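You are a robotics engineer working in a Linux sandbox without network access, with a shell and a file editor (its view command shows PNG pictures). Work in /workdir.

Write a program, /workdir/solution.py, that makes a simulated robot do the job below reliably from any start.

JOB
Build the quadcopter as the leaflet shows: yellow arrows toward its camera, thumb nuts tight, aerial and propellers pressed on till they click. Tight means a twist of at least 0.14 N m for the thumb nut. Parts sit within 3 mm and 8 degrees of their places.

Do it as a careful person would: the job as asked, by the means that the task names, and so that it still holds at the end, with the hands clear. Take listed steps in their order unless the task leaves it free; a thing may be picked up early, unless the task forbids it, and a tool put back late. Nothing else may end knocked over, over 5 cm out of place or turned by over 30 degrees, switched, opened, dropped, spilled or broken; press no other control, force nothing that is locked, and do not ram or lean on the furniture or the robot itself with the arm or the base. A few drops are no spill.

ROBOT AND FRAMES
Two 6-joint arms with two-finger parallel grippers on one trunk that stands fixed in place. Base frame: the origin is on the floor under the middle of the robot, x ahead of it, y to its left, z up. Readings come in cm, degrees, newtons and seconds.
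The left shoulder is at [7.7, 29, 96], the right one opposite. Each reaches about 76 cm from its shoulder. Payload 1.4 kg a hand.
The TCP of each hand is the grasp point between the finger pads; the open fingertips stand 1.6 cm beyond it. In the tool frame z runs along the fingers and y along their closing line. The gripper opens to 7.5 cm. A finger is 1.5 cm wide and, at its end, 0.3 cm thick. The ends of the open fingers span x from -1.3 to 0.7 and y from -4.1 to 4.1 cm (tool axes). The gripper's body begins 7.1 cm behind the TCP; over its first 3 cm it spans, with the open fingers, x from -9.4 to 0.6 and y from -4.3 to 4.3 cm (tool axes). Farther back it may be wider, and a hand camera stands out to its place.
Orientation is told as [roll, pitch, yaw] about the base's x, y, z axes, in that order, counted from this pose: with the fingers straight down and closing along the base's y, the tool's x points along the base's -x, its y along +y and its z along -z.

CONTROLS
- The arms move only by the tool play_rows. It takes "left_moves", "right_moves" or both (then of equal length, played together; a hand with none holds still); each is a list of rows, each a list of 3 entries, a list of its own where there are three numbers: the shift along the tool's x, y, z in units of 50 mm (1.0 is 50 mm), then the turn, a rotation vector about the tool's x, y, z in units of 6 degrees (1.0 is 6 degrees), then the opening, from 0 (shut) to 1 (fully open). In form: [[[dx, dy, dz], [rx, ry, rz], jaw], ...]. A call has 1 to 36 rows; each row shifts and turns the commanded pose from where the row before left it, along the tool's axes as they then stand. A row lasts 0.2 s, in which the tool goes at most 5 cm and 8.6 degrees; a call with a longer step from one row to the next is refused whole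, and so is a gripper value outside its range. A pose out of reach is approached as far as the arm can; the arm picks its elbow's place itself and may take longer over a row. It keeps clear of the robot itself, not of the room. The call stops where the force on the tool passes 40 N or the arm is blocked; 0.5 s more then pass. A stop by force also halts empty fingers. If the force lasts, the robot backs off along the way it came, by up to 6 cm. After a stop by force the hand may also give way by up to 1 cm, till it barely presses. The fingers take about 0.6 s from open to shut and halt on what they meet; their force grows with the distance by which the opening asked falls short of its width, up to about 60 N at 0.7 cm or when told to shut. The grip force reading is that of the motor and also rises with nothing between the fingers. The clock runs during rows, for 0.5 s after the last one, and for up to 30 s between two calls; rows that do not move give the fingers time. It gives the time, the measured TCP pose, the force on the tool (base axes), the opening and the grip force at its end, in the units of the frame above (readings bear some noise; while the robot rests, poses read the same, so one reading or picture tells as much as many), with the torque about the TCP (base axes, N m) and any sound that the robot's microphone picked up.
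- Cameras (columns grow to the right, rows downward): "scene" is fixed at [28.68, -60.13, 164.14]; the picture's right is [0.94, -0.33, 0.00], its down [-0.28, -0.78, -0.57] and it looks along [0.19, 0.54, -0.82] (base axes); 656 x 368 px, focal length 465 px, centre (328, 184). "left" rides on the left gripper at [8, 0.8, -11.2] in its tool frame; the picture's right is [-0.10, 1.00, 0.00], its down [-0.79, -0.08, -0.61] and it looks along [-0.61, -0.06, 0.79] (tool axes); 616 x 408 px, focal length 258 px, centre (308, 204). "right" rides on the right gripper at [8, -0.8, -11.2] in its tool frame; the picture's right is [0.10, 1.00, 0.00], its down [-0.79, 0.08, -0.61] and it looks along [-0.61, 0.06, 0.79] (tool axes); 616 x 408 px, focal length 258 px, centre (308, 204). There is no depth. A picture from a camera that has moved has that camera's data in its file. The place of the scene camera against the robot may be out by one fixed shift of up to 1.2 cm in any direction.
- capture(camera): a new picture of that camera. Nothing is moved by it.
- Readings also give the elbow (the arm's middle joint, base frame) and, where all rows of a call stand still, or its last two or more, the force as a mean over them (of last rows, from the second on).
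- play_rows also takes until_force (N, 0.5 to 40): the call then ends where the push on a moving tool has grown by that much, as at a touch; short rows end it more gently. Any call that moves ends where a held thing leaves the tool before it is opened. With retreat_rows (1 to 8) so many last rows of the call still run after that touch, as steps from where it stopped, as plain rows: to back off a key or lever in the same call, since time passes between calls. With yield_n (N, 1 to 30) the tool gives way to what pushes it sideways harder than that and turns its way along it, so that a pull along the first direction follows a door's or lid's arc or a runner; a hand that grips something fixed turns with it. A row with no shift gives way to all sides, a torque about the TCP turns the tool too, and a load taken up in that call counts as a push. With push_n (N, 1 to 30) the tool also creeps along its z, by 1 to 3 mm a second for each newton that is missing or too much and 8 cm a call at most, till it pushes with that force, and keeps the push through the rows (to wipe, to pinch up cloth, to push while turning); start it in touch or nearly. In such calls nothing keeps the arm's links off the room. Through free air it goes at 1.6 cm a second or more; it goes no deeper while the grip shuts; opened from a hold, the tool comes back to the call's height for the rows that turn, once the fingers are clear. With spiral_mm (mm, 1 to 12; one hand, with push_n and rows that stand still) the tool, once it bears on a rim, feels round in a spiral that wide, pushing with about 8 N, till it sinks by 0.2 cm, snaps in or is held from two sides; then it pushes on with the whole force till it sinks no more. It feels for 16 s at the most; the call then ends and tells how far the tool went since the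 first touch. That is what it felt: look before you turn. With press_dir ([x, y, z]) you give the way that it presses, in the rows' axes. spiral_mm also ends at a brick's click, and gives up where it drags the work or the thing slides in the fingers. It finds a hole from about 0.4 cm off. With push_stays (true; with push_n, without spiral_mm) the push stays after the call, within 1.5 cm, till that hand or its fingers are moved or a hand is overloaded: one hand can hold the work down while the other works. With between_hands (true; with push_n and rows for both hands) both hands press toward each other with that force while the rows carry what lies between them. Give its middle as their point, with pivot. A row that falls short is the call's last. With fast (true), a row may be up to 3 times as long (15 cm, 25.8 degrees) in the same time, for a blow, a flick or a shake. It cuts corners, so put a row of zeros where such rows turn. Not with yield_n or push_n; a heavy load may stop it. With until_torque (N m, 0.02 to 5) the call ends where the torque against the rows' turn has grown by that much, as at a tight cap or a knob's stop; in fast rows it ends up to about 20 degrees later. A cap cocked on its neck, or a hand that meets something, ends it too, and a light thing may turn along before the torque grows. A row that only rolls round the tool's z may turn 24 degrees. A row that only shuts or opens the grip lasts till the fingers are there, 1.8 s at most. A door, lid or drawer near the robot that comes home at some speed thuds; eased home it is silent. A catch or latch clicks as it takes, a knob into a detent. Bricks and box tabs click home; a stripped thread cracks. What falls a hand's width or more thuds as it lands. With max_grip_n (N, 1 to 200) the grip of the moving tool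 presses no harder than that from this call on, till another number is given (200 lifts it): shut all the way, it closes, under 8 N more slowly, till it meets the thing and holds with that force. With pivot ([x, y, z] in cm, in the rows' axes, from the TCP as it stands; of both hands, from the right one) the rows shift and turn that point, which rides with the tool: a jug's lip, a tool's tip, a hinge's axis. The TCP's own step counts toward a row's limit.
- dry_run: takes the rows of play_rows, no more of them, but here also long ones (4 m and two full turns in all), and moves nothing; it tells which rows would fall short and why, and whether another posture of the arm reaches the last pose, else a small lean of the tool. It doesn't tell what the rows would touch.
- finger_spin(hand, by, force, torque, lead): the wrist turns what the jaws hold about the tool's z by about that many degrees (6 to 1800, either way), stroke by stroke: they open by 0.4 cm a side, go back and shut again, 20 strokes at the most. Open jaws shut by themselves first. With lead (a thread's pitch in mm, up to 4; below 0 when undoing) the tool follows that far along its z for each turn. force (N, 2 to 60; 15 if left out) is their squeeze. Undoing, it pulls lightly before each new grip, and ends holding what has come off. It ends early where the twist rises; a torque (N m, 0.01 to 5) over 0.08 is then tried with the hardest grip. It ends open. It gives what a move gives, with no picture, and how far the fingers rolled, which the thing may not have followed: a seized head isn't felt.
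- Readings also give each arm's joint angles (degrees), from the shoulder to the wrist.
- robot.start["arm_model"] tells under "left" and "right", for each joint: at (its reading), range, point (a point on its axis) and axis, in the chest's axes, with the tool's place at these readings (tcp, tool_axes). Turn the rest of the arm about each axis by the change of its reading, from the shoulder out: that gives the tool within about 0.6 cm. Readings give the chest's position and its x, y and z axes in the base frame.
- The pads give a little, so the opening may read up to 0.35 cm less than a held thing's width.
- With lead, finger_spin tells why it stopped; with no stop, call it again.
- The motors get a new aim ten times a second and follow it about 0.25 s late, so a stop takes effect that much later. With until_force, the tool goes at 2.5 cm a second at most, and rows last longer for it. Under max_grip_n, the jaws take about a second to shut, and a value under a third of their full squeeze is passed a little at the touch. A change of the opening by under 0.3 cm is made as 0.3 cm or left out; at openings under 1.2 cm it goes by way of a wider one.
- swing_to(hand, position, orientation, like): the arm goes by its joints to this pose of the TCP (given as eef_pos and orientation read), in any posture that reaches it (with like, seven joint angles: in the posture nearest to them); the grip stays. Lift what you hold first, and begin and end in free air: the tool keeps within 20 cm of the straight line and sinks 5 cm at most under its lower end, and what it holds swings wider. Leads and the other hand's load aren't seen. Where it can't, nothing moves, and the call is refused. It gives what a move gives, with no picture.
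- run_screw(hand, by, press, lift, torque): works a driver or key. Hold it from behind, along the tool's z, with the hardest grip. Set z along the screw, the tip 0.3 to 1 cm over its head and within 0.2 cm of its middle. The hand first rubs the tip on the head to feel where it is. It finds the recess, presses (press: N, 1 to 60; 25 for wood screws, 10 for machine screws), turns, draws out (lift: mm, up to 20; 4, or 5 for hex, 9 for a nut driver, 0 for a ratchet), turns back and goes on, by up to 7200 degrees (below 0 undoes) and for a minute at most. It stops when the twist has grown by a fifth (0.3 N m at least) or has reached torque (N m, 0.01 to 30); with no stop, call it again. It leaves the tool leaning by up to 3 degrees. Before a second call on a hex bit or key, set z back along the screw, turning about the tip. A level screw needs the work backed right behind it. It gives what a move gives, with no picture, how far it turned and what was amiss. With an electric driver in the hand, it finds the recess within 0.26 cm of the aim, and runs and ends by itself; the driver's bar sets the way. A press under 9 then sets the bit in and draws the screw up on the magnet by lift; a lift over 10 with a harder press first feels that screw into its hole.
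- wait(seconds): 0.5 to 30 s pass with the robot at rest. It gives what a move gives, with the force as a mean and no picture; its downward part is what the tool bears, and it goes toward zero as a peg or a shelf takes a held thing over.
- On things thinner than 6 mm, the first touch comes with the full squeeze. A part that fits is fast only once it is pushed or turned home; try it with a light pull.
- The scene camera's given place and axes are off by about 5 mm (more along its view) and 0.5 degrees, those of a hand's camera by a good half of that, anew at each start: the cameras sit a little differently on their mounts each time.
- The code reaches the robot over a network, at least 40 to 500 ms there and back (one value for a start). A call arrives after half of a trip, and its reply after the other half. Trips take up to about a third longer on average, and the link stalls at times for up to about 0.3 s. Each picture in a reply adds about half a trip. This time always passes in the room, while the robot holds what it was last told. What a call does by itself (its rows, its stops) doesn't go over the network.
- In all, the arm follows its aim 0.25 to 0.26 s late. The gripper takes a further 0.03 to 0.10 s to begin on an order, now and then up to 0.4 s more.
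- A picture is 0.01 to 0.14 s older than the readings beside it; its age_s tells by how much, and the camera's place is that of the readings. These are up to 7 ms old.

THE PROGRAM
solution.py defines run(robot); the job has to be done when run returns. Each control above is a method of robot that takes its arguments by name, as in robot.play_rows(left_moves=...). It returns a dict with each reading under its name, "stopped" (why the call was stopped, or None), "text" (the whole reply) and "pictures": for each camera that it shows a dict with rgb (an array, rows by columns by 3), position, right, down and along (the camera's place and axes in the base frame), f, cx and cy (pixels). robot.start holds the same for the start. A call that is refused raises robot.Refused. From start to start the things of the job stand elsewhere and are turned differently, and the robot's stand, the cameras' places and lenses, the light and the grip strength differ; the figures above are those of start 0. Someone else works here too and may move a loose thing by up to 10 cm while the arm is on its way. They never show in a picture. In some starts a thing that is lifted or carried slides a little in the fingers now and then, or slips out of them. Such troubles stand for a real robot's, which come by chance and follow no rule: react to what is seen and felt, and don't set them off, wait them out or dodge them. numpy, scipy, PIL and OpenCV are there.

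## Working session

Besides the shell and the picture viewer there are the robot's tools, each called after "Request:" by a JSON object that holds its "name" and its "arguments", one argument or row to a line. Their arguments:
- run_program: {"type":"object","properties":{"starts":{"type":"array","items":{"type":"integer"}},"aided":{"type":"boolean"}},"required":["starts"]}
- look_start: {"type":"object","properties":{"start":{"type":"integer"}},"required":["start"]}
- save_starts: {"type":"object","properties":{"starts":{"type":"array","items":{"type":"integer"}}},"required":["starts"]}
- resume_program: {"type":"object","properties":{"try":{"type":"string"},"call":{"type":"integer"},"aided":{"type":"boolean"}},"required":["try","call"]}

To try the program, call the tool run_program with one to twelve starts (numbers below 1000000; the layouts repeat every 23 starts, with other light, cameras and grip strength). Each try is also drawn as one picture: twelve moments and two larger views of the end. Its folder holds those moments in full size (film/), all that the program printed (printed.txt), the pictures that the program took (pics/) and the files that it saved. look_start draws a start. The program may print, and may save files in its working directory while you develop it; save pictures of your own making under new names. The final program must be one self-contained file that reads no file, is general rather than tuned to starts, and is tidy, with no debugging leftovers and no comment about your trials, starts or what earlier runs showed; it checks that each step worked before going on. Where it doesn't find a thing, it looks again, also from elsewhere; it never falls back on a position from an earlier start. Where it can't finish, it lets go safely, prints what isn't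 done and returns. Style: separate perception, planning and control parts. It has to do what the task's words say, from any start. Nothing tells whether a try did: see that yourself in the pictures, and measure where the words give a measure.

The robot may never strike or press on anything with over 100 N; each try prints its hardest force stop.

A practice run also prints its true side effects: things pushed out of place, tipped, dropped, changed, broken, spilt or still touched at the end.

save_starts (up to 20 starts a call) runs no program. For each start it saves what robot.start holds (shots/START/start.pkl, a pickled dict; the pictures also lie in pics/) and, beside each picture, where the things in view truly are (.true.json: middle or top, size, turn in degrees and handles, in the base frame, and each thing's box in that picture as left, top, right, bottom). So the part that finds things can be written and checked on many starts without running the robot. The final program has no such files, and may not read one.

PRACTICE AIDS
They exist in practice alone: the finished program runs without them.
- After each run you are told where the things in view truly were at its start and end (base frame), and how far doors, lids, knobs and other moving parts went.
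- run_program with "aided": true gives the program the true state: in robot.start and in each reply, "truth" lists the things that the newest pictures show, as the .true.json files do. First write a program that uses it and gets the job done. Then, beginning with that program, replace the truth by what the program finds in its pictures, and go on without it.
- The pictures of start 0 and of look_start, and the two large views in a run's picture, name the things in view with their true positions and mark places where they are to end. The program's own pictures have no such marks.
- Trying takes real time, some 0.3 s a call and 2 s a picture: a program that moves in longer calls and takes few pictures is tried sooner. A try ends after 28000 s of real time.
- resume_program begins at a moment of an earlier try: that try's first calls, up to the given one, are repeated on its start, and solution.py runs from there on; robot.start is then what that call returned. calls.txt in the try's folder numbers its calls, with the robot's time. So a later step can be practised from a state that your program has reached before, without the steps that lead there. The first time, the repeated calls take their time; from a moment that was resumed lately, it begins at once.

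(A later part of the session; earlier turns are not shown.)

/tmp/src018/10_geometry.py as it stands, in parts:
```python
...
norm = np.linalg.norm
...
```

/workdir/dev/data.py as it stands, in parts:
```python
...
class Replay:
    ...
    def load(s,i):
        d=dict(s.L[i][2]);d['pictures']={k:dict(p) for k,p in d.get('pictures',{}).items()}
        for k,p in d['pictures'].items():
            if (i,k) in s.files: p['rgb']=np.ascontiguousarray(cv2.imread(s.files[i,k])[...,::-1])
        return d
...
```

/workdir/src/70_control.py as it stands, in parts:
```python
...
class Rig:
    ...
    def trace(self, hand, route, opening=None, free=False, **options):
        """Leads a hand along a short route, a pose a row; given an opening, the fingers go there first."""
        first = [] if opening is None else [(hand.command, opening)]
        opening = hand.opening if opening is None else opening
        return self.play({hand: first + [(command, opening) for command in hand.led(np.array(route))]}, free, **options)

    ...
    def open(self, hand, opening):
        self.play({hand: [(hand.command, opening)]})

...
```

```bash
cd /workdir && cat src/80_job.py
```

```text
# ========================================================================= control: handling parts

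class Handler:
    """Moves the hands about, looks with them, and takes parts up and puts them down."""
    HOVER = 3.0

    def __init__(self, robot):
        self.rig = Rig(robot)
        self.scene = self.planner = None

    def relief(self):
        return self.planner.fixed_relief(self.scene.loose) if self.planner else Relief([])

    def travel(self, hand, goal, opening, other_goal=None):
        """Takes a hand to a pose through free air, and the other one to its goal or out of the way; tells if it is there."""
        other = self.rig.other(hand)
        for _ in range(2):
            routes = self._routes(hand, goal, other_goal)
            if routes is None:
                return False
            moves = {hand: (routes[0], opening)} | ({other: (routes[1], FULL_OPENING)} if np.ptp(routes[1], axis=0).any() else {})
            if self.rig.follow(moves):
                break
        return norm(hand.tool[:3, 3] - goal[:3, 3]) < 2.5

    def _routes(self, hand, goal, other_goal):
        """Routes of equal length for both hands, by way of poses at the sides if they would come too near."""
        other, relief = self.rig.other(hand), self.relief()

        def route(own, start, end):
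            load = apply(own.held.pose, own.held.shape.cloud) if own.held else np.zeros((0, 3))
            return start[None] if start is end else route_between(own.chain, start, end, relief, load)

        if other_goal is None:
            roomy = arm_gaps(hand.chain, route(hand, hand.tool, goal), other.chain, other.tool[None]).min() > 3 * ARMS_APART
            other_goal = other.tool if roomy else home_pose(other.chain)
        for by_way_of in ([], [(hand.tool, aside_pose(other.chain))], [(aside_pose(hand.chain), aside_pose(other.chain))]):
            stops = [(hand.tool, other.tool), *by_way_of, (goal, other_goal)]
            legs = [staggered([hand.chain, other.chain], [route(hand, a[0], b[0]), route(other, a[1], b[1])])
                    for a, b in zip(stops, stops[1:])]
            if all(legs):
                return [np.concatenate(own) for own in zip(*legs)]
        return None

    def go_home(self):
        left, right = self.rig.hands
        self.travel(left, home_pose(left.chain), FULL_OPENING, home_pose(right.chain))

    def look(self, *hands):
        views = self.rig.look(*hands)
        if self.scene:
            self.scene.balance(views)
        return views

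    def look_from(self, stations):
        """Pictures from both hands at each of these pairs of poses."""
        views, (left, right) = [], self.rig.hands
        for left_goal, right_goal in stations:
            self.travel(left, left_goal, FULL_OPENING, right_goal)
            views += self.look(left, right)
        return views

    def survey(self, scatter):
        return self.look_from(survey_stations(self.relief(), scatter))

    def look_round(self, place, count):
        return self.look_from(round_of(self.scene.chains, place, count, self.relief()))

    def search(self, place=None):
        """Looks for missing parts: round the place where one was lost, then over the whole mat, then on the drone."""
        scene = self.scene
        if place is not None:
            place = np.r_[place[:2], MAT_TOP + 1]
            scene.search_near(self.look_round(place, 3), place)
        if place is None or any(map(scene.missing, LOOSE_KINDS)):
            scene.search(self.survey(1))
        if any(map(scene.missing, LOOSE_KINDS)):
            scene.search_near(self.look_round(scene.built[0].middle, 4), scene.built[0].middle)

    def lose(self, part):
        self.scene.loose.remove(part)
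        self.search(part.middle)

    def take(self, hand, move):
        """Grips the move's part and lifts it; tells whether the hand then holds it."""
        part, rig, scene = move.taking.part, self.rig, self.scene
        grasp = inverse(part.pose) @ move.taking.pose @ move.grip
        if not self._come_over(hand, part, grasp, move.taking.opening, move.grip):
            return False
        beside = moved(part.pose @ grasp, lead_in(part, grasp))
        rig.settle(hand, approach(beside, 1.4), 0.25 * (move.taking.opening - move.width), 0.5, 2)
        rig.glide(hand, moved(beside, 0.1 * Z), 0.5)
        rig.settle(hand, part.pose @ grasp, 0.12, 0.13, 3)
        miss = offset(hand.tool, part.pose @ grasp) * [1, 0, 1, 0, 1, 0]
        if norm(miss[:3]) < min(0.3 + 0.1 * part.failures, 0.6):
            rig.shut(hand, gently=part.kind in PROPELLERS and not move.leaving.slot)
        if hand.opening or abs(hand.stance.width - move.width + 0.1) > 0.35:
            part.failures += 1
            self.planner.blame(part.kind, move.grip)
            rig.open(hand, move.taking.opening)
            rig.glide(hand, moved(hand.tool, self.HOVER * Z))
            if part.failures % 2:
                self.look_again(hand, part)
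            else:
                self.lose(part)
            return False
        scene.loose.remove(part)
        hand.held = Body(part.shape, nudge(miss) @ inverse(move.grip), hand.side, part.kind)
        hand.grip, hand.held_width = inverse(hand.held.pose), hand.stance.width
        scene.carried.append(hand.held)
        rig.glide(hand, moved(hand.tool, self.HOVER * Z), 1.2)
        self.check_hold(hand)
        return True

    def _come_over(self, hand, part, grasp, opening, grip):
        """Brings the open hand over a part; tells whether its camera finds the part as it was planned for."""
        expected, scene = part.pose, self.scene
        if not self.travel(hand, approach(part.pose @ grasp, self.HOVER), opening):
            part.failures += 1
            return False
        first = self.look(hand)
        score = scene.refit(part, first, 0.35)
        if score < scene.DOUBTFUL:
            self.planner.blame(part.kind, grip)
            self.lose(part)
            return False
        if not part.kind.alike(part.pose, expected, 0.7, 8):
            part.failures += 1
            if part.failures > 2:
                self.lose(part)
            return False
        self.rig.glide(hand, approach(part.pose @ grasp, 1.6))
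        second = self.look(hand)
        scene.best_fit(part, [part.pose], first + second, (0.15, 0.15, 0.1), (3, 3, 6 / part.shape.radius))
        if agreement(part, second, scene.bodies) < score / 4:
            part.failures += 1
            self.rig.glide(hand, moved(hand.tool, self.HOVER * Z))
            self.look_again(hand, part)
            return False
        return True

    def look_again(self, hand, part):
        """Fits a lying part anew with the camera of the hand that is over it, and searches if that doesn't show it."""
        if self.scene.refit(part, self.look(hand), 0.4) < self.scene.DOUBTFUL:
            self.lose(part)

    def check_hold(self, hand):
        """Measures with the hand's own camera how its part lies in the fingers."""
        views, scene = self.look(hand), self.scene
        Fit(views, scene.bodies, Unknowns({hand.held: hand.hold_belief()}, [], [])).run(10, 6, 3)
        if agreement(hand.held, views, scene.bodies) < scene.CONVINCING and scene.find_in_hand(hand.held, views):
            hand.grip = inverse(hand.held.pose)

    def adapted(self, hand, leaving, grip):
        """The way of leaving the held part that was planned for this grip, or another one if it has slid far."""
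        slide = offset(np.eye(4), hand.held.pose @ grip)
        if norm(slide[:3]) < 0.35 and norm(slide[3:]) < rad(7):
            return leaving
        return self.planner.adapted(hand.chain, hand.held, hand.held_width, leaving)

    def release(self, hand):
        """Forgets the hold on a part; returns the part as it was last held."""
        part = Body(hand.held.shape, hand.part_pose, kind=hand.held.kind)
        self.scene.carried.remove(hand.held)
        hand.held = None
        return part

    def let_go(self, hand, play):
        """Opens the fingers and lifts the hand off the part, which it returns."""
        part = self.release(hand)
        self.rig.trace(hand, [hand.tool])
        self.rig.open(hand, hand.held_width + 0.1 + 2 * play)
        self.rig.glide(hand, moved(hand.tool, self.HOVER * Z))
        return part

    def put_down(self, hand, leaving):
        """Puts the held part down at a spot, if the hand gets there."""
        grip = inverse(hand.held.pose)
        if not self.travel(hand, moved(leaving.pose @ grip, self.HOVER * Z), 0):
            return
        self.check_hold(hand)
        planned, leaving = leaving, self.adapted(hand, leaving, grip) or leaving
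        tool = leaving.pose @ inverse(hand.held.pose)
        if leaving is not planned and not self.travel(hand, moved(tool, self.HOVER * Z), 0):
            return
        self.rig.glide(hand, moved(tool, 0.5 * Z))
        self.rig.settle(hand, moved(tool, 0.05 * Z), 0.25, 0.12, 2)
        part = self.let_go(hand, Grips.PLAY)
        part.pose = leaving.rest
        self.scene.loose.append(part)
        self.look_again(hand, part)

    def set_aside(self, hand):
        """Puts the held part on the mat: at a free spot, or else straight down where the hand is."""
        for _ in range(3):
            leaving = hand.held and self.planner.any_spot(hand.chain, hand.held.kind, inverse(hand.held.pose), hand.held_width, hand.part_pose)
            if leaving:
                self.put_down(hand, leaving)
        if hand.held:
            height = max(apply(hand.part_pose, hand.held.shape.corners)[:, 2].min() - MAT_TOP, 0.5)
            self.rig.trace(hand, moved(hand.tool, -np.arange(0, height, 0.4)[:, None] * Z), until_force=10)
            self.search(self.let_go(hand, Grips.PLAY).middle)


# =========================================================================== control: fitting parts

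class Fitter(Handler):
    """Puts held parts into their slots, and makes them fast."""
    NUT_WIDTH, NUT_TWIST = 2 * NUT.shape.high[0], 0.24
    NUT_OPENING = NUT_WIDTH + 2 * Grips.LEAST_PLAY

    def fit(self, hand, leaving, grip):
        """Fits the held part in its slot, where it was to be left with this grip; tells whether that went at the first go."""
        slot, tries = leaving.slot, 0
        for _ in range(4):
            leaving, grip = self.adapted(hand, leaving, grip), inverse(hand.held.pose)
            if not (leaving and leaving.slot) or tries == 2:
                break
            seat = Seat(slot, inverse(slot.goal) @ leaving.pose)
            if not self.bring(hand, seat) or self.adapted(hand, leaving, grip) is not leaving:
                continue
            tries += 1
            if self.engage(hand, seat) and self.lower(hand, seat) and (not slot.kind.push or self.click_home(hand, seat)):
                self.leave(hand, seat)
                return tries == 1
            self.rig.trace(hand, [hand.tool])
            self.rig.glide(hand, seat.raised(slot.entry + 1.5) @ inverse(hand.held.pose), free=False)
        return False

    def align(self, hand, seat, reach=6):
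        """Measures with both cameras how the held part lies in the hand and stands to the part that is to bear it."""
        views, scene, host = self.look(*self.rig.hands), self.scene, seat.slot.host.part
        hosts = {} if host.kind is BASE else {host: host.belief(0.03, 0.5)}
        score = scene.measure({hand.held: hand.hold_belief()} | hosts, views, reach, 5, 3)[0]
        if score < scene.CONVINCING and scene.find_in_hand(hand.held, views):
            hand.grip = inverse(hand.held.pose)
            score = scene.measure({hand.held: hand.hold_belief()} | hosts, views, 5, 3)[0]
        return score > scene.FAINT

    def bring(self, hand, seat):
        """Takes the held part to just over its slot, with the other hand looking on; tells whether the cameras show it there."""
        entry, other = seat.slot.entry, self.rig.other(hand)
        tools = moved(seat.pose @ inverse(hand.held.pose), np.array([entry + 0.3, entry + 2.2, 0, entry + 5])[:, None] * Z)
        for margin in (3, 7, 0.5, np.inf):
            watch = watch_pose(other.chain, other.tool, apply(seat.pose, entry * Z), hand.chain, tools, hand.stance.width,
                               self.relief(), self.scene.built, margin)
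            if (watch is not None or margin == np.inf) and self.travel(hand, tools[1], 0, watch):
                self.rig.glide(hand, moved(tools[1], -Z))
                return self.align(hand, seat, 10)
        return False

    def engage(self, hand, seat):
        """Sets the held part on its post or into its socket; tells whether it has gone in."""
        rig, entry = self.rig, seat.slot.entry
        for attempt in range(3):
            rig.glide(hand, seat.raised(entry + 0.4) @ inverse(hand.held.pose))
            self.align(hand, seat)
            if hand.chain.room(seat.raised(np.array([0, entry])) @ inverse(hand.held.pose)).min() < 0:
                return False
            for aside in [0] + [0.15 * np.exp(1j * (attempt + 2.1 * k)) for k in range(3 * bool(attempt))]:
                mouth = moved(seat.raised(entry), [aside.real, aside.imag, 0])
                rig.settle(hand, moved(mouth, 0.25 * Z) @ inverse(hand.held.pose), 0.07, 0.15, 2)
                rig.press(hand, moved(mouth, np.array([0.1, 0, 0, 0, 0])[:, None] * Z), [0, 0, 1, 2, 3])
                sunk = seat.height_of(hand.part_pose) < entry - min(0.35, entry / 3)
                if seat.aside_of(hand.part_pose) < 0.5 and (self.screw_on(hand, seat) if seat.slot.kind is NUT else sunk):
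                    return True
                rig.press(hand, moved(mouth, np.array([0, 0.2, 0.3])[:, None] * Z), 0)
        return False

    def holds_fast(self, hand):
        """Whether the held part stays where it is under a light pull."""
        before = hand.part_pose
        self.rig.press(hand, moved(before, np.array([0, 0.4, 0.8, 1.2, 1.2])[:, None] * Z), 0)
        fast = hand.part_pose[2, 3] - before[2, 3] < 0.7
        self.rig.press(hand, [before] * 2, 0)
        return fast

    def screw_on(self, hand, seat):
        """Gives the held nut its first turn on the post; tells whether the thread has taken it."""
        poses = seat.raised(seat.height_of(hand.part_pose)) @ turn(Z, -FIRST_TWIST * np.array([0.25, 0.5, 0.75, 1, 1, 1]))
        self.rig.press(hand, hand.within_reach(poses @ inverse(hand.held.pose)) @ hand.held.pose, [3, 3, 3, 3, 1, 0])
        return self.holds_fast(hand)

    def lower(self, hand, seat):
        """Slides the held part down to its seat or catch, and wriggles it where it hangs; tells whether it has come there."""
        kind = seat.slot.kind
        if kind is NUT:
            return True
        low_enough = 0.38 if kind.push else seat.slot.entry - 1.2 if kind is SPACER else 0.2
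        for force in (2, 3, 4, 5):
            height = seat.height_of(hand.part_pose)
            heights = np.r_[np.arange(height, 0.8, -0.5), np.arange(min(height, 0.8), 0, -0.25), 0, 0]
            self.rig.press(hand, seat.raised(heights), np.r_[np.full(len(heights) - 1, force - 2), force])
            self.align(hand, seat, 8)
            height = seat.height_of(hand.part_pose)
            if seat.aside_of(hand.part_pose) > 0.5:
                return False
            if height < low_enough:
                return True
            phases = np.linspace(0, 4 * np.pi, 21)
            wriggle = turn(Z, rad(5) * np.sin(phases / 2)) @ turn(X, rad(2) * np.sin(phases)) @ turn(Y, rad(2) * np.sin(1.5 * phases))
            self.rig.press(hand, seat.raised(height) @ wriggle, np.minimum(np.arange(len(phases)) - 2, force))
        return False

    def click_home(self, hand, seat):
        """Presses the held part on, harder each time, till it clicks; tells whether it has, or at least holds a pull."""
        slot, at = seat.slot, seat.raised(seat.height_of(hand.part_pose))
        for force in slot.kind.push * np.array([1, 1.2, 1.4, 1.6]):
            self.rig.heard = ""
            self.rig.press(hand, [at] * 12, force * np.array([0.3, 0.55, 0.75, 0.9, 1, 1, 1, 0.75, 0.5, 0.25, 0, 0]), slot.kind in PROPELLERS)
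            slot.fast = "snap" in self.rig.heard or "click" in self.rig.heard
            if slot.fast:
                return True
        return self.holds_fast(hand)

    def leave(self, hand, seat):
        """Lets the part go. Unless it is fast, it counts as fitted only if the cameras then show it in its place."""
        slot, scene = seat.slot, self.scene
        slot.part = part = self.let_go(hand, Grips.LEAST_PLAY)
        scene.built.append(part)
        if slot.fast:
            part.pose = seat.pose
            return
        views = self.look(*self.rig.hands)
        if scene.measure({part: part.belief(0.2, 3)}, views, 10, 5, 3)[0] < scene.CONVINCING or not slot.holds(part.pose):
            scene.best_fit(part, [part.pose, *seat.raised(np.linspace(0, slot.entry, 6))], views, 0.2, 4)
        self.confirm([slot], views)

    def confirm(self, slots, views):
        """Takes the parts of these slots for loose ones again if the views don't show them in their places."""
        for slot in slots:
            part = slot.part
            shown = agreement(part, views, self.scene.bodies) > self.scene.FAINT
            if not (shown and slot.holds(part.pose)):
                slot.part = None
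                self.scene.built.remove(part)
                self.scene.loose.append(part)
                if not shown:
                    self.lose(part)

    def tighten(self, slot):
        """Runs a nut down its post and draws it up; it is fast once it resists the twist and is seen on its seat."""
        side, tools = self.planner.stroke(slot)
        hand, rig = self.rig.hand(side), self.rig
        slot.tightenings += 1
        if not self.travel(hand, moved(tools[-1], self.HOVER * Z), self.NUT_OPENING):
            return
        rig.glide(hand, moved(tools[-1], 1.9 * Z))
        height = self.gauge(hand, slot)
        rig.settle(hand, moved(tools[-1], (height + 1.2) * Z), 0.12, 0.3, 2)
        rig.settle(hand, moved(tools[-1], height * Z), 0.15, 0.2, 3)
        resists = self.run_down(hand, tools, slot.part, height) and self.draw_up(hand, tools)
        rig.trace(hand, [hand.tool], self.NUT_OPENING)
        rig.glide(hand, moved(hand.tool, self.HOVER * Z))
        slot.fast = self.gauge(hand, slot) < 0.25 and resists

    def gauge(self, hand, slot):
        """Measures with a hand's camera where that hand is, and how high a nut stands over its seat."""
        nut = slot.part
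        nut.pose = moved(slot.goal, (nut.middle[2] - slot.goal[2, 3] - NUT_TALL / 2) * Z)
        self.scene.measure({nut: nut.belief((0.02, 0.02, 0.15), 0.5)}, self.look(hand), 8, 4, 3)
        return np.clip(nut.pose[2, 3] - slot.goal[2, 3], 0, slot.entry)

    def grips_nut(self, hand):
        return abs(hand.stance.width - self.NUT_WIDTH + 0.1) < 0.3

    def run_down(self, hand, tools, nut, height):
        """Turns a nut that stands so high down to its seat, with a light grip; tells whether the fingers have kept finding it."""
        count = self.rig.ROWS // (2 * len(tools))
        advance = count * (len(tools) - 1) * STROKE_STEP * THREAD_PITCH / (2 * np.pi)
        for left in np.arange(height, -0.04, -advance):
            if self.rig.ratchet(hand, moved(tools, max(left, 0) * Z), count, self.NUT_OPENING, self.NUT_WIDTH - 0.45) or not self.grips_nut(hand):
                return False
            nut.pose = moved(nut.pose, -np.clip(left, 0, advance) * Z)
        return True

    def draw_up(self, hand, tools):
        """Gives a nut strokes with the hardest grip; tells whether two of them running have met the full twist."""
        firm = 0
        for _ in range(12):
            self.rig.regrip(hand, tools, self.NUT_OPENING)
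            if not self.grips_nut(hand):
                break
            stopped = self.rig.trace(hand, hand.within_reach(tools[1:]), until_torque=self.NUT_TWIST)
            firm = firm + 1 if stopped and "torque" in stopped else 0
            if firm == 2 or stopped and not firm:
                break
        return firm == 2


# ================================================================================= control: the job

class Builder(Fitter):
    """Goes through the leaflet step by step, and looks each step over before the next."""
    MOST_ROUNDS, MOST_DEAD_ENDS, MOST_TIGHTENINGS = 110, 5, 4

    def __init__(self, robot):
        super().__init__(robot)
        self.steps, self.checked, self.dead_ends, self.shaken = [], 0, 0, False

    def begin(self):
        """Surveys the table; tells whether the base plate is found."""
        for scatter in (0, 1, 1):
            self.scene = Scene(self.survey(scatter), {hand.side: hand.chain for hand in self.rig.hands})
            if self.scene.built:
                self.planner, self.steps = Planner(self.scene), leaflet_steps(self.scene.built[0])
                if any(map(self.scene.missing, LOOSE_KINDS)):
                    self.search()
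                return True
        return False

    def build(self):
        """Works till all steps are checked or nothing more can be done, and ends with the hands empty and clear."""
        for _ in range(self.MOST_ROUNDS):
            if self.checked == len(self.steps) or self.dead_ends == self.MOST_DEAD_ENDS:
                break
            self.guarded(self.advance)
        self.guarded(self.empty_hands)
        self.go_home()

    def guarded(self, action):
        """Runs an action, and looks for the part if one slips out of the fingers on the way."""
        try:
            action()
        except Dropped as dropped:
            hand = dropped.args[0]
            self.planner.blame(hand.held.kind, hand.grip)
            place = self.let_go(hand, Grips.PLAY).middle
            self.search(place)
            self.doubt(place)
        except (self.rig.robot.Refused, ValueError) as error:
            print("A move was given up:", error)
            self.dead_ends += 1
            for hand in self.rig.hands:
                self.rig.regain(hand)

    def doubt(self, place):
        """If something has gone amiss near the drone, has it found anew, and its last step looked over unless a nut holds it."""
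        self.shaken |= norm((place - self.scene.built[0].middle)[:2]) < 16
        if self.shaken and not any(slot.fast for step in self.steps for slot in step):
            self.checked = min(self.checked, max(sum(all(slot.done for slot in step) for step in self.steps) - 1, 0))

    def empty_hands(self):
        for hand in self.rig.hands:
            if hand.held:
                self.set_aside(hand)

    def advance(self):
        """Does the next thing that the first unchecked step needs."""
        step = self.steps[self.checked]
        self.empty_hands()
        if self.shaken:
            self.scene.relocate(self.look_round(self.scene.built[0].middle, 2))
            self.shaken = False
        self.adopt(step)
        slack = [slot for slot in step if slot.kind is NUT and slot.part and not slot.fast and slot.tightenings < self.MOST_TIGHTENINGS]
        if slack:
            self.tighten(slack[0])
            self.inspect(slack[:1])
        elif all(slot.part for slot in step):
            self.checked += self.inspect(step)
        elif move := self.planner.next_move(self.open_steps()):
            self.carry_out(move)
        else:
            self.dead_ends += 1
            self.search()

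    def open_steps(self):
        return [slots for slots in ([slot for slot in step if not slot.part] for step in self.steps) if slots]

    def adopt(self, step):
        """Counts those parts as fitted that were taken for loose ones, but sit in their slots."""
        for slot, part in itertools.product(step, list(self.scene.loose)):
            if not slot.part and part.kind is slot.kind and (slot.fast or not slot.kind.push) and slot.holds(part.pose):
                slot.part = part
                self.scene.loose.remove(part)
                self.scene.built.append(part)

    def inspect(self, step):
        """Looks from all round at the parts of a step that aren't fast; tells whether they sit in their slots."""
        slots = [slot for slot in step if not slot.fast]
        if slots:
            views = self.look_round(np.mean([slot.part.middle for slot in slots], 0), 2)
            self.scene.relocate(views)
            self.scene.measure({slot.part: slot.part.belief(0.1, 2) for slot in slots}, views, 8, 4, 3)
            self.confirm(slots, views)
        return all(slot.part for slot in step)

    def carry_out(self, move):
        hand, slot = self.rig.hand(move.side), move.leaving.slot
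        if not self.take(hand, move):
            return
        if not slot:
            self.put_down(hand, self.adapted(hand, move.leaving, move.grip) or move.leaving)
            return
        slot.tried.append(move.leaving.pose @ move.grip)
        if not (self.fit(hand, move.leaving, move.grip) and slot.part):
            self.doubt(slot.goal[:3, 3])

    def undone(self):
        return [slot.name + (" isn't known to be fast" if slot.part else " isn't fitted") for step in self.steps for slot in step if not slot.done]


def run(robot):
    builder = Builder(robot)
    if builder.begin():
        builder.build()
        print("Not done: " + "; ".join(builder.undone()) + "." if builder.undone() else "The quadcopter is built.")
    else:
        print("Not done: the base plate wasn't found, so nothing was built.")
```

```bash
cd /workdir && grep -n "def _e" -A4 dev/trace.py; for s in 48 49 50 51 52 53 54 55 56 57 58; do echo "== $s $(grep -E 'ratchet' runs/020_start$s/trace.txt | sed 's/.*w [0-9.]* \[//; s/\].*//' | awk '{printf "(%s %s %s) ", $1,$2,$3}')"; done; grep -E "gauge|tighten|stroke" runs/020_start*/trace.txt | cut -c1-150 | head -40
```

```text
9:def _e(a, b): return np.array2string(twist_between(a, b) * [10, 10, 10, 57.3, 57.3, 57.3], precision=1)
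10-LOG = []
11-def say(*a): LOG.append(re.sub(r'(?<=\S) +', ' ', _t() + ' ' + ' '.join(map(str, a))))
12-def _wrap(cls, name, after=None, before=None):
13-    inner = getattr(cls, name)
== 48 (1.3 0.1 0.7) (1. 0.5 0.7) (0.3 0.1 0.7) (-0.5 0. 0.6) (1.2 0.9 1.2) (0.5 0.8 0.6) (0.5 0.3 0.7) (1.2 1.2 0.6) (-0.3 -0.3 -0.4) (1.3 0.4 1.5) (0.6 0.9 0.1) (0.9 0.7 1.2) 
== 49 (-0.5 0.6 -0.4) (-1. 0.4 -0.9) (-0.6 -0.4 0.8) (-2.3 -0.7 1.5) (-3. -0.2 1.2) (-2.9 -0. 1.7) (-3.4 -0. 1.9) (-3.7 -0.1 2.8) (-4.8 -1.4 6.5) (-5.5 -1.1 5.1) (-6. -0.3 5.4) (-6.5 -0.1 6.4) 
== 50 (-0.2 0.7 -0.6) (-0. -0.5 -0.7) (-0.2 -0.6 -1.2) (-1.3 -0.3 -0.6) (-0.5 -0.5 -1.3) (-1.3 -1. -1.3) (-1.1 -1.6 -1.3) (-0.9 -1.8 -1.6) (-1.9 -2.4 -1.1) (-1.4 -2.9 -1.8) (-2.3 -3.4 -0.8) (-1.6 -3.2 -1.3) 
== 51 (0.2 2.5 1.1) (1.5 1.4 2.5) (1.5 1.8 5.5) (0.7 0.6 4.5) (-1. 2.2 3.1) (0.5 3. 5.9) (2.1 1.4 6.2) (2.1 2.3 7.7) (3.9 2.3 10.5) (8.5 -0.2 9.8) (0.8 0.7 1.4) (-1.4 1.8 2.3) 
== 52 (-0.3 -0.3 -1.9) (-0.2 -0.2 -0.5) (-0.6 -0.4 -0.5) (-0.6 0. 0.3) (-1.4 -0.4 -0.8) (-1.6 -0.4 -1.) (-1.4 -1.1 -0.8) (-2.3 -0.3 -1.7) (-2.5 -0.9 -0.6) (-3.2 -1. -0.5) (-3.3 -1. -0.1) (-3.2 -0.8 -0.4) 
== 53 (0.8 -0.3 0.7) (1.4 0. 0.6) (0.3 -1.7 0.9) (0.9 -0.6 1.) (1.8 -1.1 0.5) (1.4 -1.1 -0.1) (1.5 -0.2 0.3) (1.6 -1.6 0.4) (1.7 -1.6 0.1) (0.8 -1.5 0.) (2.1 -1.7 0.5) (2.1 -1.4 1.3) 
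== 54 (-0.3 0.7 -2.2) (-0.5 1.2 -3.) (-0.9 2.8 -3.5) (-0.7 1.5 -4.2) (-1. 2. -3.2) (-1. 0.5 -3.4) (-1.5 1.9 -4.7) (-1.7 2.1 -4.6) (-3. 3.2 -4.4) (-1.5 5.5 -5.3) (-2.2 1.7 -2.7) (-2.9 1.9 -2.7) 
== 55 (1.2 -0.2 0.) (0.8 0.9 0.5) (0.2 1.8 -1.) (-0.1 1.4 -0.7) (0.1 2. 1.) (0. 2.1 0.) (0.3 1.1 -0.4) (0.3 1.1 -0.8) (0.2 3.2 -2.) (1.1 1.9 -2.) (0.6 2.5 -1.4) (0.8 1.8 -1.9) 
== 56 (-0.4 0.8 -0.3) (-1.1 2.4 -1.4) (-1.4 2.7 -1.2) (-1.7 2.6 -0.1) (-1.9 3.6 -0.1) (-2.5 3.1 -0.6) (-3.7 3.7 0.) (-3.8 3.7 2.) (-3.4 5.7 0.9) (-3.8 1.3 8.2) (-4.3 6.4 -0.5) (-6.6 1.1 5.6) 
== 57 (0.5 -1.5 0.1) (-0.2 0.1 0.3) (1.5 -0.3 1.1) (2.2 -1.2 2.1) (1.6 -1.7 3.1) (1. -1.7 3.7) (1. -1. 2.6) (1.8 -2.3 3.6) (2.1 -3.3 4.3) (2.4 -1.8 3.2) (3.1 -3.1 6.6) (2.3 -2.2 6.3) 
== 58 (-0.5 0.9 0.9) (1.2 -1.2 0.2) (1.3 0.1 2.9) (0.8 2.1 4.1) (0.5 1.2 0.4) (0.1 0.7 1.6) (0.4 1.2 1.) (0.6 1.7 3.5) (1.9 0.1 3.) (0.7 2.8 3.7) (0.1 1.6 -0.) (0. 0.5 -0.6) 
```

```bash
cd /workdir && grep -n "def stroke" -A32 src/60_plan.py; grep -n "STROKE_STEP\|THREAD_RUN\|FIRST_TWIST\|NUT_TALL" src/*.py | head -20; cat dev/x_all.py
```

```text
494:    def stroke(self, slot):
495-        """The hand that can best give a seated nut clockwise strokes, and its poses on the way; the first is noted as tried."""
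496-        leans, axis = rad(np.arange(-20, 61, 5)), slot.goal[:3, 3]
497-        tips = np.c_[0.35 * np.sin(leans), 0 * leans, 0.35 + 0.55 * np.abs(np.sin(leans))]
498-        tools = shift(*axis) @ turn(Z, rad(np.arange(0, 360, 3.0))) @ (tool_pose(tips, 0, leans) @ shift(z=-1.55))[:, None]
499-        tools, rows = np.tile(tools.reshape(-1, 4, 4), (len(STROKE_ROWS), 1, 1)), np.repeat(STROKE_ROWS, tools[..., 0, 0].size)
500-        relief, widths = self.fixed_relief(self.scene.loose, slot.part), np.full(len(tools), 2 * NUT.shape.high[0])
501-        costs = np.mean([relief.hand_cost(turn(Z, -share * rows * STROKE_STEP, axis) @ tools, widths, widths + 2 * Grips.LEAST_PLAY)
502-                         for share in np.linspace(0, 1, 5)], 0)
503-        costs += 2 * tools[:, 2, 2] + 12 / rows + repeat_cost(slot.tried, tools) * slot.tightenings
504-        costs = np.array([costs + reach_cost(chain, tools) + twist_cost(chain, tools, axis, rows * STROKE_STEP) for chain in self.scene.chains])
505-        hand, best = np.unravel_index(costs.argmin(), costs.shape)
506-        if np.isinf(costs[hand, best]):
507-            raise ValueError(f"no hand can get at the {slot.name}")
508-        slot.tried.append(tools[best])
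509-        return SIDES[hand], turn(Z, -STROKE_STEP * np.arange(rows[best] + 1), axis) @ tools[best]
510-
511-    @staticmethod
512-    def _best(kind, takings, leavings):
513-        totals, grips = takings.costs + leavings.costs, grips_of(kind)
514-        best = hand, grip = np.unravel_index(totals.argmin(), totals.shape)
515-        if np.isfinite(totals[best]):
516-            return Move(SIDES[hand], grips.poses[grip], grips.widths[grip], takings.ways[best], leavings.ways[best], totals[best])
517-        return None
518-
519-
520-# ================================================================================= planning: routes
521-
522-# Balls round the hand and the wrist: x, y, z and radius in the tool's axes.
523-HAND_BALLS = np.array([(0, 0, 0, 1.9), (-1, 2.5, -1, 2.7), (-1, -2.5, -1, 2.7), (-3, 0, -4.5, 5.2), (-4.4, 0, -8, 6),
524-                       (-4.4, 0, -13, 4), (-4.4, 0, -17, 5), (8.6, 0, -12, 2.7), (3.5, 0, -12.5, 2.2)])
525-FOREARM_RADIUS, ARMS_APART = 4.5, 4.0
526-# Left hand's stations for the survey: x, y, z, and bearing, lean and spin in degrees.
src/20_parts.py:17:ARM_THICK, BOARD_THICK, SPACER_TALL, NUT_TALL = 1.0, 0.3, 2.2, 1.2
src/20_parts.py:18:THREAD_PITCH, THREAD_RUN = 0.08, 0.45
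src/20_parts.py:188:NUT = ring_kind("thumb nut", 1.05, NUT_TALL, "yellow")
src/20_parts.py:211:        return THREAD_RUN if self.kind is NUT else 0
src/60_plan.py:114:FIRST_TWIST, STROKE_ROWS, STROKE_STEP = rad(24), [2, 3, 4, 5], rad(8)
src/60_plan.py:146:        return twist_cost(chain, tools, poses[:, :3, 3], FIRST_TWIST)
src/60_plan.py:443:                costs += fixed.hand_cost(turn(Z, -FIRST_TWIST, goal[:3, 3]) @ found.tools, found.widths, found.openings)
src/60_plan.py:501:        costs = np.mean([relief.hand_cost(turn(Z, -share * rows * STROKE_STEP, axis) @ tools, widths, widths + 2 * Grips.LEAST_PLAY)
src/60_plan.py:504:        costs = np.array([costs + reach_cost(chain, tools) + twist_cost(chain, tools, axis, rows * STROKE_STEP) for chain in self.scene.chains])
src/60_plan.py:509:        return SIDES[hand], turn(Z, -STROKE_STEP * np.arange(rows[best] + 1), axis) @ tools[best]
src/80_job.py:282:        poses = seat.raised(seat.height_of(hand.part_pose)) @ turn(Z, -FIRST_TWIST * np.array([0.25, 0.5, 0.75, 1, 1, 1]))
src/80_job.py:362:        nut.pose = moved(slot.goal, (nut.middle[2] - slot.goal[2, 3] - NUT_TALL / 2) * Z)
src/80_job.py:372:        advance = count * (len(tools) - 1) * STROKE_STEP * THREAD_PITCH / (2 * np.pi)
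def run(robot):
    traced(robot, whole)
```

```bash
cd /workdir && cat dev/rec.py | head -40; tail -12 runs/020_start52/trace.txt | cut -c1-200; sed -n '70,72p' runs/020_start52/calls.txt | cut -c1-400; grep -n "def offset" -A6 src/10_geometry.py;  grep -n "def blend" -A8 src/10_geometry.py
```

```text
import pickle, time, traceback
class Recorder:
    def __init__(self, robot):
        self._r, self.start, self.Refused, self.log = robot, robot.start, robot.Refused, [("start", {}, self._light(robot.start))]
    def _light(self, d):
        d = dict(d)
        d["pictures"] = {k: {a: b for a, b in p.items() if a != "rgb"} for k, p in d.get("pictures", {}).items()}
        return d
    def __getattr__(self, name):
        def call(**kw):
            try:
                d = getattr(self._r, name)(**kw)
            except self.Refused as e:
                self.log.append((name, kw, {"refused": str(e)}))
                raise
            self.log.append((name, kw, self._light(d)))
            return d
        return call
    def dump(self):
        pickle.dump(self.log, open("log.pkl", "wb"))
 193.8 #85 ratchet 0.07 w 1.93 [-2.5 -0.9 -0.6 -0.2 -0.1 0.2] F [ 1.8 0.1 -0.1] 57.7 
 193.8 #86 TRUTH B0 120 5 [(-89.0, 80.8, 58.5, -5.0)]
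 202.6 #87 ratchet 0.10 w 1.95 [-3.2 -1. -0.5 -0.2 -0.3 0.1] F [ 0.4 -0.2 -1.2] 57.9 
 202.6 #88 TRUTH B0 120 5 [(169.0, 80.8, 58.5, -5.0)]
 209.8 #89 ratchet 0.02 w 1.93 [-3.3 -1. -0.1 -0.2 -0.2 0.3] F [-4.1 -3.7 -1.7] 57.9 
 209.8 #90 TRUTH C0 80 5 [(91.0, 80.8, 58.5, -5.0)]
 216.8 #91 ratchet 0.02 w 1.90 [-3.2 -0.8 -0.4 -0.2 0. 0.4] F [3.3 1.7 0. ] 58.0 
 216.8 #92 TRUTH C0 80 5 [(12.0, 80.7, 58.5, -4.9)]
 220.0 #94 glide [ 0. 0. 30. 0. 0. 0.] miss [-3.7 -2. 0.4 0. 0. -0. ] F [ 1.1 0.7 -0.5] 
 220.0 #95 measure [0.26] [ 0. -0.1 -2.6 0.1 -0. 0. ] fix [ 0.2 -0.9 1.8 -0.1 0.1 -0.2]
 220.0 #95 GAUGE 0.22
 220.0 #95 TIGHT rear right thumb nut False [ 0. -0.1 2.2 0.1 -0. 0. ]
70 126.0 s capture
71 134.0 s play_rows
72 134.2 s capture
81:def offset(a, b):
82-    """The step for which a @ nudge(step) is b."""
83-    d = inverse(a) @ b
84-    return np.concatenate([d[..., :3, 3], rotvec(d)], -1)
85-
86-
87-def adjoint(t):
111:def blend(a, b, count):
112-    """Poses at equal steps after a, up to b."""
113-    share = np.arange(1, count + 1)[:, None] / count
114-    spin = Rotation.from_rotvec(share * rotvec(a[:3, :3].T @ b[:3, :3])).as_matrix()
115-    return pose(a[:3, :3] @ spin, a[:3, 3] + share * (b[:3, 3] - a[:3, 3]))
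116-
117-
118-class Solid:
119-    """A convex solid of one material; top names another material for its upper face."""
```

```bash
cd /workdir && cat > /tmp/drift.py <<'E'
import pickle, numpy as np, sys, re
from scipy.spatial.transform import Rotation as R
np.set_printoptions(precision=1, suppress=True, linewidth=200)
def integ(rows, R0, mode):
    p=np.zeros(3); M=R0.copy()
    for d,w,j in rows:
        d=np.array(d,float); w=np.array(w,float)
        if mode.startswith('r'):
            k=int(mode[1]); d=np.round(d,k); w=np.round(w,k)
        W=R.from_rotvec(np.radians(6*w))
        if mode=='half': p+=M@R.from_rotvec(np.radians(3*w)).as_matrix()@d*50
        elif mode=='dead': p+=M@d*50*(np.linalg.norm(d)*50>0.1)
        else: p+=M@d*50
        M=M@W.as_matrix()
    return p,M
for s in range(47,59):
    log=pickle.load(open(f'runs/020_start{s}/log.pkl','rb'))
    tr=open(f'runs/020_start{s}/trace.txt').read()
    ids=[int(x) for x in re.findall(r'#(\d+) ratchet',tr)]
    last=re.findall(r'glide \[ 0. 0. 30.*miss (\[.*?\])',tr)[-1]
    kw=log[ids[0]][1]; side='left' if 'left_moves' in kw else 'right'
    prev=log[ids[0]][2]; o=prev[side+'_orientation']
    R0=R.from_euler('xyz',o,degrees=True).as_matrix()@np.diag([-1,1,-1])
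    rows=[r for i in range(ids[0],ids[-1]+1) if log[i][0]=='play_rows' for r in log[i][1][side+'_moves']]
    base=integ(rows,R0,'x')[0]
    print(s,last,[ (m,integ(rows,R0,m)[0]-base) for m in ('r2','r3','half','dead')])
    if s==52:
        for r in rows[:14]: print(np.round(r[0],4).tolist(),np.round(r[1],3).tolist(),round(r[2],2))
        print(log[ids[0]][2]['text'][:600])
E
python3 /tmp/drift.py | sed 's/array//g'
```

```text
47 [-1.5 1.3 -4.2 0.5 -0.2 0.2] [('r2', ([ -2. ,   3.3, -17.7])), ('r3', ([ 2.1, -0.2,  0.9])), ('half', ([29.8, -5.7,  3.8])), ('dead', ([-0. ,  0. ,  0.1]))]
48 [ 0.5 0.3 1.2 0.2 0.2 -0.4] [('r2', ([-17.3, -11.7,  -4.8])), ('r3', ([ 1. , -1.1,  1.5])), ('half', ([25.6,  1.7,  0.8])), ('dead', ([0., 0., 0.]))]
49 [-5.2 -0.4 5.5 -0.5 0.1 0.1] [('r2', ([-23.9,  16.2,   6.9])), ('r3', ([ 1.2, -0.2,  1.6])), ('half', ([23.6,  9.3,  1.1])), ('dead', ([0., 0., 0.]))]
50 [ 0.5 -3.8 -0.5 0. 0.5 -0. ] [('r2', ([  0. , -13.6, -14.4])), ('r3', ([-0.2, -0.8,  0.4])), ('half', ([12.7,  0.6,  0.2])), ('dead', ([0., 0., 0.]))]
51 [ 2. -0. 3.6 0. -0.1 0. ] [('r2', ([ -3. ,  -6. , -18.5])), ('r3', ([-1. , -1.2, -2.7])), ('half', ([23.7,  1.3,  0.6])), ('dead', ([0., 0., 0.]))]
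52 [-3.7 -2. 0.4 0. 0. -0. ] [('r2', ([  8.2,   1.1, -11.2])), ('r3', ([0.2, 1.5, 1.1])), ('half', ([27.8,  5.4,  3.1])), ('dead', ([0., 0., 0.]))]
[-0.0001, -0.0047, 0.0052] [-0.796, 0.014, -1.132] 0.35
[0.0084, -0.0259, 0.0025] [-0.758, 0.019, -1.101] 0.35
[0.0112, -0.0252, 0.0043] [-0.76, 0.021, -1.101] 0.35
[0.0138, -0.024, 0.006] [-0.763, 0.023, -1.1] 0.35
[0.016, -0.0223, 0.0075] [-0.766, 0.025, -1.099] 0.35
[0.0, 0.0, 0.0] [0.0, 0.0, -0.0] 0.35
[-0.1297, 0.0044, -0.101] [0.86, -0.113, 1.063] 0.22
[-0.017, 0.0234, -0.0049] [0.762, -0.028, 1.103] 0.22
[-0.0146, 0.0247, -0.0031] [0.759, -0.025, 1.104] 0.22
[-0.0118, 0.0255, -0.0011] [0.756, -0.022, 1.103] 0.22
[-0.0089, 0.026, 0.0009] [0.755, -0.019, 1.103] 0.22
[0.0, 0.0, 0.0] [-0.0, 0.0, 0.0] 0.22
[0.1215, -0.0407, 0.095] [-0.791, 0.155, -1.11] 0.35
[0.0084, -0.0259, 0.0025] [-0.758, 0.019, -1.101] 0.35
clock: 125.8
left_eef_pos: [44.27, 39.99, 95.78]
left_orientation: [-2.3, -14.1, 3.9]
left_ft_force: [0.4, -0.6, -0.2]
left_moment: [0.05, 0.01, 0.04]
left_width: 7.5
left_gripper_force: 0.1
left_joint angles: [-15.5, 24.5, 0.0, 78.9, 63.2, 85.0, -11.3]
left_elbow: [18.5, 33.49, 120.03]
right_eef_pos: [57.72, -4.32, 83.76]
right_orientation: [0.8, -38.8, 25.4]
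right_ft_force: [2.7, 0.5, 0.3]
right_moment: [0.03, -0.06, 0.04]
right_width: 1.98
right_gripper_force: 38.3
right_joint angles: [26.3, 49.8, 0.0, 72.0, 19.5, 89.8, 0.7]
right_elbow: [25.9, -20.19, 113.0]
right joints allow a turn about
53 [ 3.2 -1.5 0.5 0. 0. 0. ] [('r2', ([ 9.6,  9. , 13.3])), ('r3', ([1.4, 0.8, 0.4])), ('half', ([21. , -7.9,  1.3])), ('dead', ([0., 0., 0.]))]
54 [-2.4 1.1 -1.7 0.2 -0.4 0.4] [('r2', ([18.4, 27.2,  1.6])), ('r3', ([ 2.8, -2.7,  1. ])), ('half', ([24.2, -4.6,  1. ])), ('dead', ([0., 0., 0.]))]
55 [ 2.6 3.2 1. -0.1 -0.4 -0. ] [('r2', ([ -1.5, -13.7,  -0. ])), ('r3', ([-0.2, -0.5, -1.4])), ('half', ([20. , -6.1,  0. ])), ('dead', ([0., 0., 0.]))]
56 [-0.6 1.1 -0.2 -0.1 0.1 0. ] [('r2', ([-15. ,  24.4,  -2.5])), ('r3', ([ 1.3, -2.2, -2.1])), ('half', ([22.1, -8.8,  0.9])), ('dead', ([0., 0., 0.]))]
57 [ 3.1 -1.2 7.5 -0.1 0.3 -0.2] [('r2', ([20.3, -2.2, 21.9])), ('r3', ([ 1.8, -0.6,  1.2])), ('half', ([19.7, -2.1,  0.5])), ('dead', ([0., 0., 0.]))]
58 [ 1.4 -1.3 -0.3 -0.2 0.1 -0.1] [('r2', ([-11.2, -13.6,  14.7])), ('r3', ([-1.4,  1.6, -0.8])), ('half', ([28.7, 11. ,  3.8])), ('dead', ([0., 0., 0.]))]
```

```bash
cd /workdir && cat > /tmp/drift.py <<'E'
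import pickle, numpy as np, sys, re
from scipy.spatial.transform import Rotation as R
np.set_printoptions(precision=1, suppress=True, linewidth=200)
def integ(rows, R0, mode, u):
    p=np.zeros(3); M=R0.copy()
    for d,w,j in rows:
        d=np.array(d,float)*50; w=np.array(w,float)*6
        if mode=='tool': d=np.round(d/u)*u
        if mode=='trunc': d=np.trunc(d/u)*u
        if mode=='rot': w=np.round(w/u)*u
        s=M@d
        if mode=='base': s=np.round(s/u)*u
        if mode=='dead': s=s*(np.linalg.norm(s)>u)
        if mode=='deadc': s=M@(d*(abs(d)>u))
        if mode=='half': s=M@R.from_rotvec(np.radians(u*w)).as_matrix()@d
        if mode=='scale': s=s*(1+u*(np.linalg.norm(s)>3))
        p+=s
        M=M@R.from_rotvec(np.radians(w)).as_matrix()
    return p
obs=[];pred={}
modes=[(m,u) for m in('tool','base','trunc','dead','deadc') for u in (0.02,0.05,0.1,0.2,0.25,0.5,1)]+[('half',0.05),('scale',0.01),('rot',0.1),('rot',0.06)]
for s in range(47,59):
    log=pickle.load(open(f'runs/020_start{s}/log.pkl','rb'))
    tr=open(f'runs/020_start{s}/trace.txt').read()
    ids=[int(x) for x in re.findall(r'#(\d+) ratchet',tr)]
    if s in(51,56): continue
    last=np.array(re.findall(r'glide \[ 0. 0. 30.*miss \[(.*?)\]',tr)[-1].split(),float)[:3]
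    kw=log[ids[0]][1]; side='left' if 'left_moves' in kw else 'right'
    prev=log[ids[0]][2]; o=prev[side+'_orientation']
    R0=R.from_euler('xyz',o,degrees=True).as_matrix()@np.diag([-1,1,-1])
    rows=[r for i in range(ids[0],ids[-1]+1) if log[i][0]=='play_rows' for r in log[i][1][side+'_moves']]
    base=integ(rows,R0,'x',1); obs.append(last)
    for m in modes: pred.setdefault(m,[]).append(integ(rows,R0,*m)-base)
obs=np.ravel(obs)
for m in modes:
    p=np.ravel(pred[m]); print(m,'%.2f %.1f'%(np.corrcoef(p,obs)[0,1] if p.std() else 0,p.std()),end=' | ')
print(obs.std())
E
python3 /tmp/drift.py
```

```text
('tool', 0.02) -0.18 0.4 | ('tool', 0.05) -0.05 1.2 | ('tool', 0.1) 0.93 2.8 | ('tool', 0.2) -0.43 6.2 | ('tool', 0.25) -0.19 7.5 | ('tool', 0.5) 0.39 13.3 | ('tool', 1) 0.06 23.2 | ('base', 0.02) -0.33 0.4 | ('base', 0.05) 0.08 1.5 | ('base', 0.1) -0.16 3.3 | ('base', 0.2) 0.09 5.7 | ('base', 0.25) 0.08 7.6 | ('base', 0.5) 0.07 14.1 | ('base', 1) 0.10 19.2 | ('trunc', 0.02) -0.31 0.6 | ('trunc', 0.05) 0.19 1.4 | ('trunc', 0.1) -0.65 3.2 | ('trunc', 0.2) -0.22 6.9 | ('trunc', 0.25) 0.30 7.7 | ('trunc', 0.5) -0.05 13.7 | ('trunc', 1) -0.16 16.6 | ('dead', 0.02) 0.00 0.0 | ('dead', 0.05) 0.00 0.0 | ('dead', 0.1) -0.18 0.0 | ('dead', 0.2) -0.30 0.1 | ('dead', 0.25) -0.27 0.2 | ('dead', 0.5) -0.24 0.3 | ('dead', 1) 0.22 1.8 | ('deadc', 0.02) 0.07 0.2 | ('deadc', 0.05) 0.04 0.6 | ('deadc', 0.1) -0.48 2.1 | ('deadc', 0.2) -0.08 4.5 | ('deadc', 0.25) 0.39 6.3 | ('deadc', 0.5) -0.10 11.4 | ('deadc', 1) -0.20 15.6 | ('half', 0.05) -0.18 1.2 | ('scale', 0.01) -0.05 0.1 | ('rot', 0.1) 0.24 0.4 | ('rot', 0.06) 0.32 0.2 | 2.7374440633554507
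```

```bash
cd /workdir && cat > /tmp/drift2.py <<'E'
import pickle, numpy as np, sys, re
from scipy.spatial.transform import Rotation as R
def integ(rows, R0, u):
    M=R0.copy()
    for d,w,j in rows:
        w=np.array(w,float)*6
        if u: w=np.round(w/u)*u
        M=M@R.from_rotvec(np.radians(w)).as_matrix()
    return M
obs=[];pred={}
modes=[0.001,0.01,0.0573,0.00573,0.02,0.05,0.06,0.1,0.2]
for s in range(47,59):
    log=pickle.load(open(f'runs/020_start{s}/log.pkl','rb'))
    tr=open(f'runs/020_start{s}/trace.txt').read()
    ids=[int(x) for x in re.findall(r'#(\d+) ratchet',tr)]
    if s in(51,56): continue
    last=np.array(re.findall(r'glide \[ 0. 0. 30.*miss \[(.*?)\]',tr)[-1].split(),float)[3:]
    kw=log[ids[0]][1]; side='left' if 'left_moves' in kw else 'right'
    prev=log[ids[0]][2]; o=prev[side+'_orientation']
    R0=R.from_euler('xyz',o,degrees=True).as_matrix()@np.diag([-1,1,-1])
    rows=[r for i in range(ids[0],ids[-1]+1) if log[i][0]=='play_rows' for r in log[i][1][side+'_moves']]
    base=integ(rows,R0,0); obs.append(last)
    for m in modes: pred.setdefault(m,[]).append(R.from_matrix(integ(rows,R0,m)@base.T).as_rotvec(degrees=True))
obs=np.ravel(obs)
for m in modes:
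    p=np.ravel(pred[m]); print(m,'%.2f %.2f'%(np.corrcoef(p,obs)[0,1] if p.std() else 0,p.std()),end=' | ')
print(obs.std())
E
python3 /tmp/drift2.py; grep -n "def nudge" -A5 src/10_geometry.py
```

```text
0.001 0.04 0.03 | 0.01 0.59 0.23 | 0.0573 -0.08 1.67 | 0.00573 -0.12 0.16 | 0.02 -0.19 0.57 | 0.05 -0.16 1.84 | 0.06 -0.06 1.61 | 0.1 0.22 3.73 | 0.2 -0.00 4.38 | 0.2462158041682585
76:def nudge(step):
77-    """The pose of a shift step[:3] and a rotation vector step[3:]."""
78-    return pose(Rotation.from_rotvec(step[3:]).as_matrix(), step[:3])
79-
80-
81-def offset(a, b):
```

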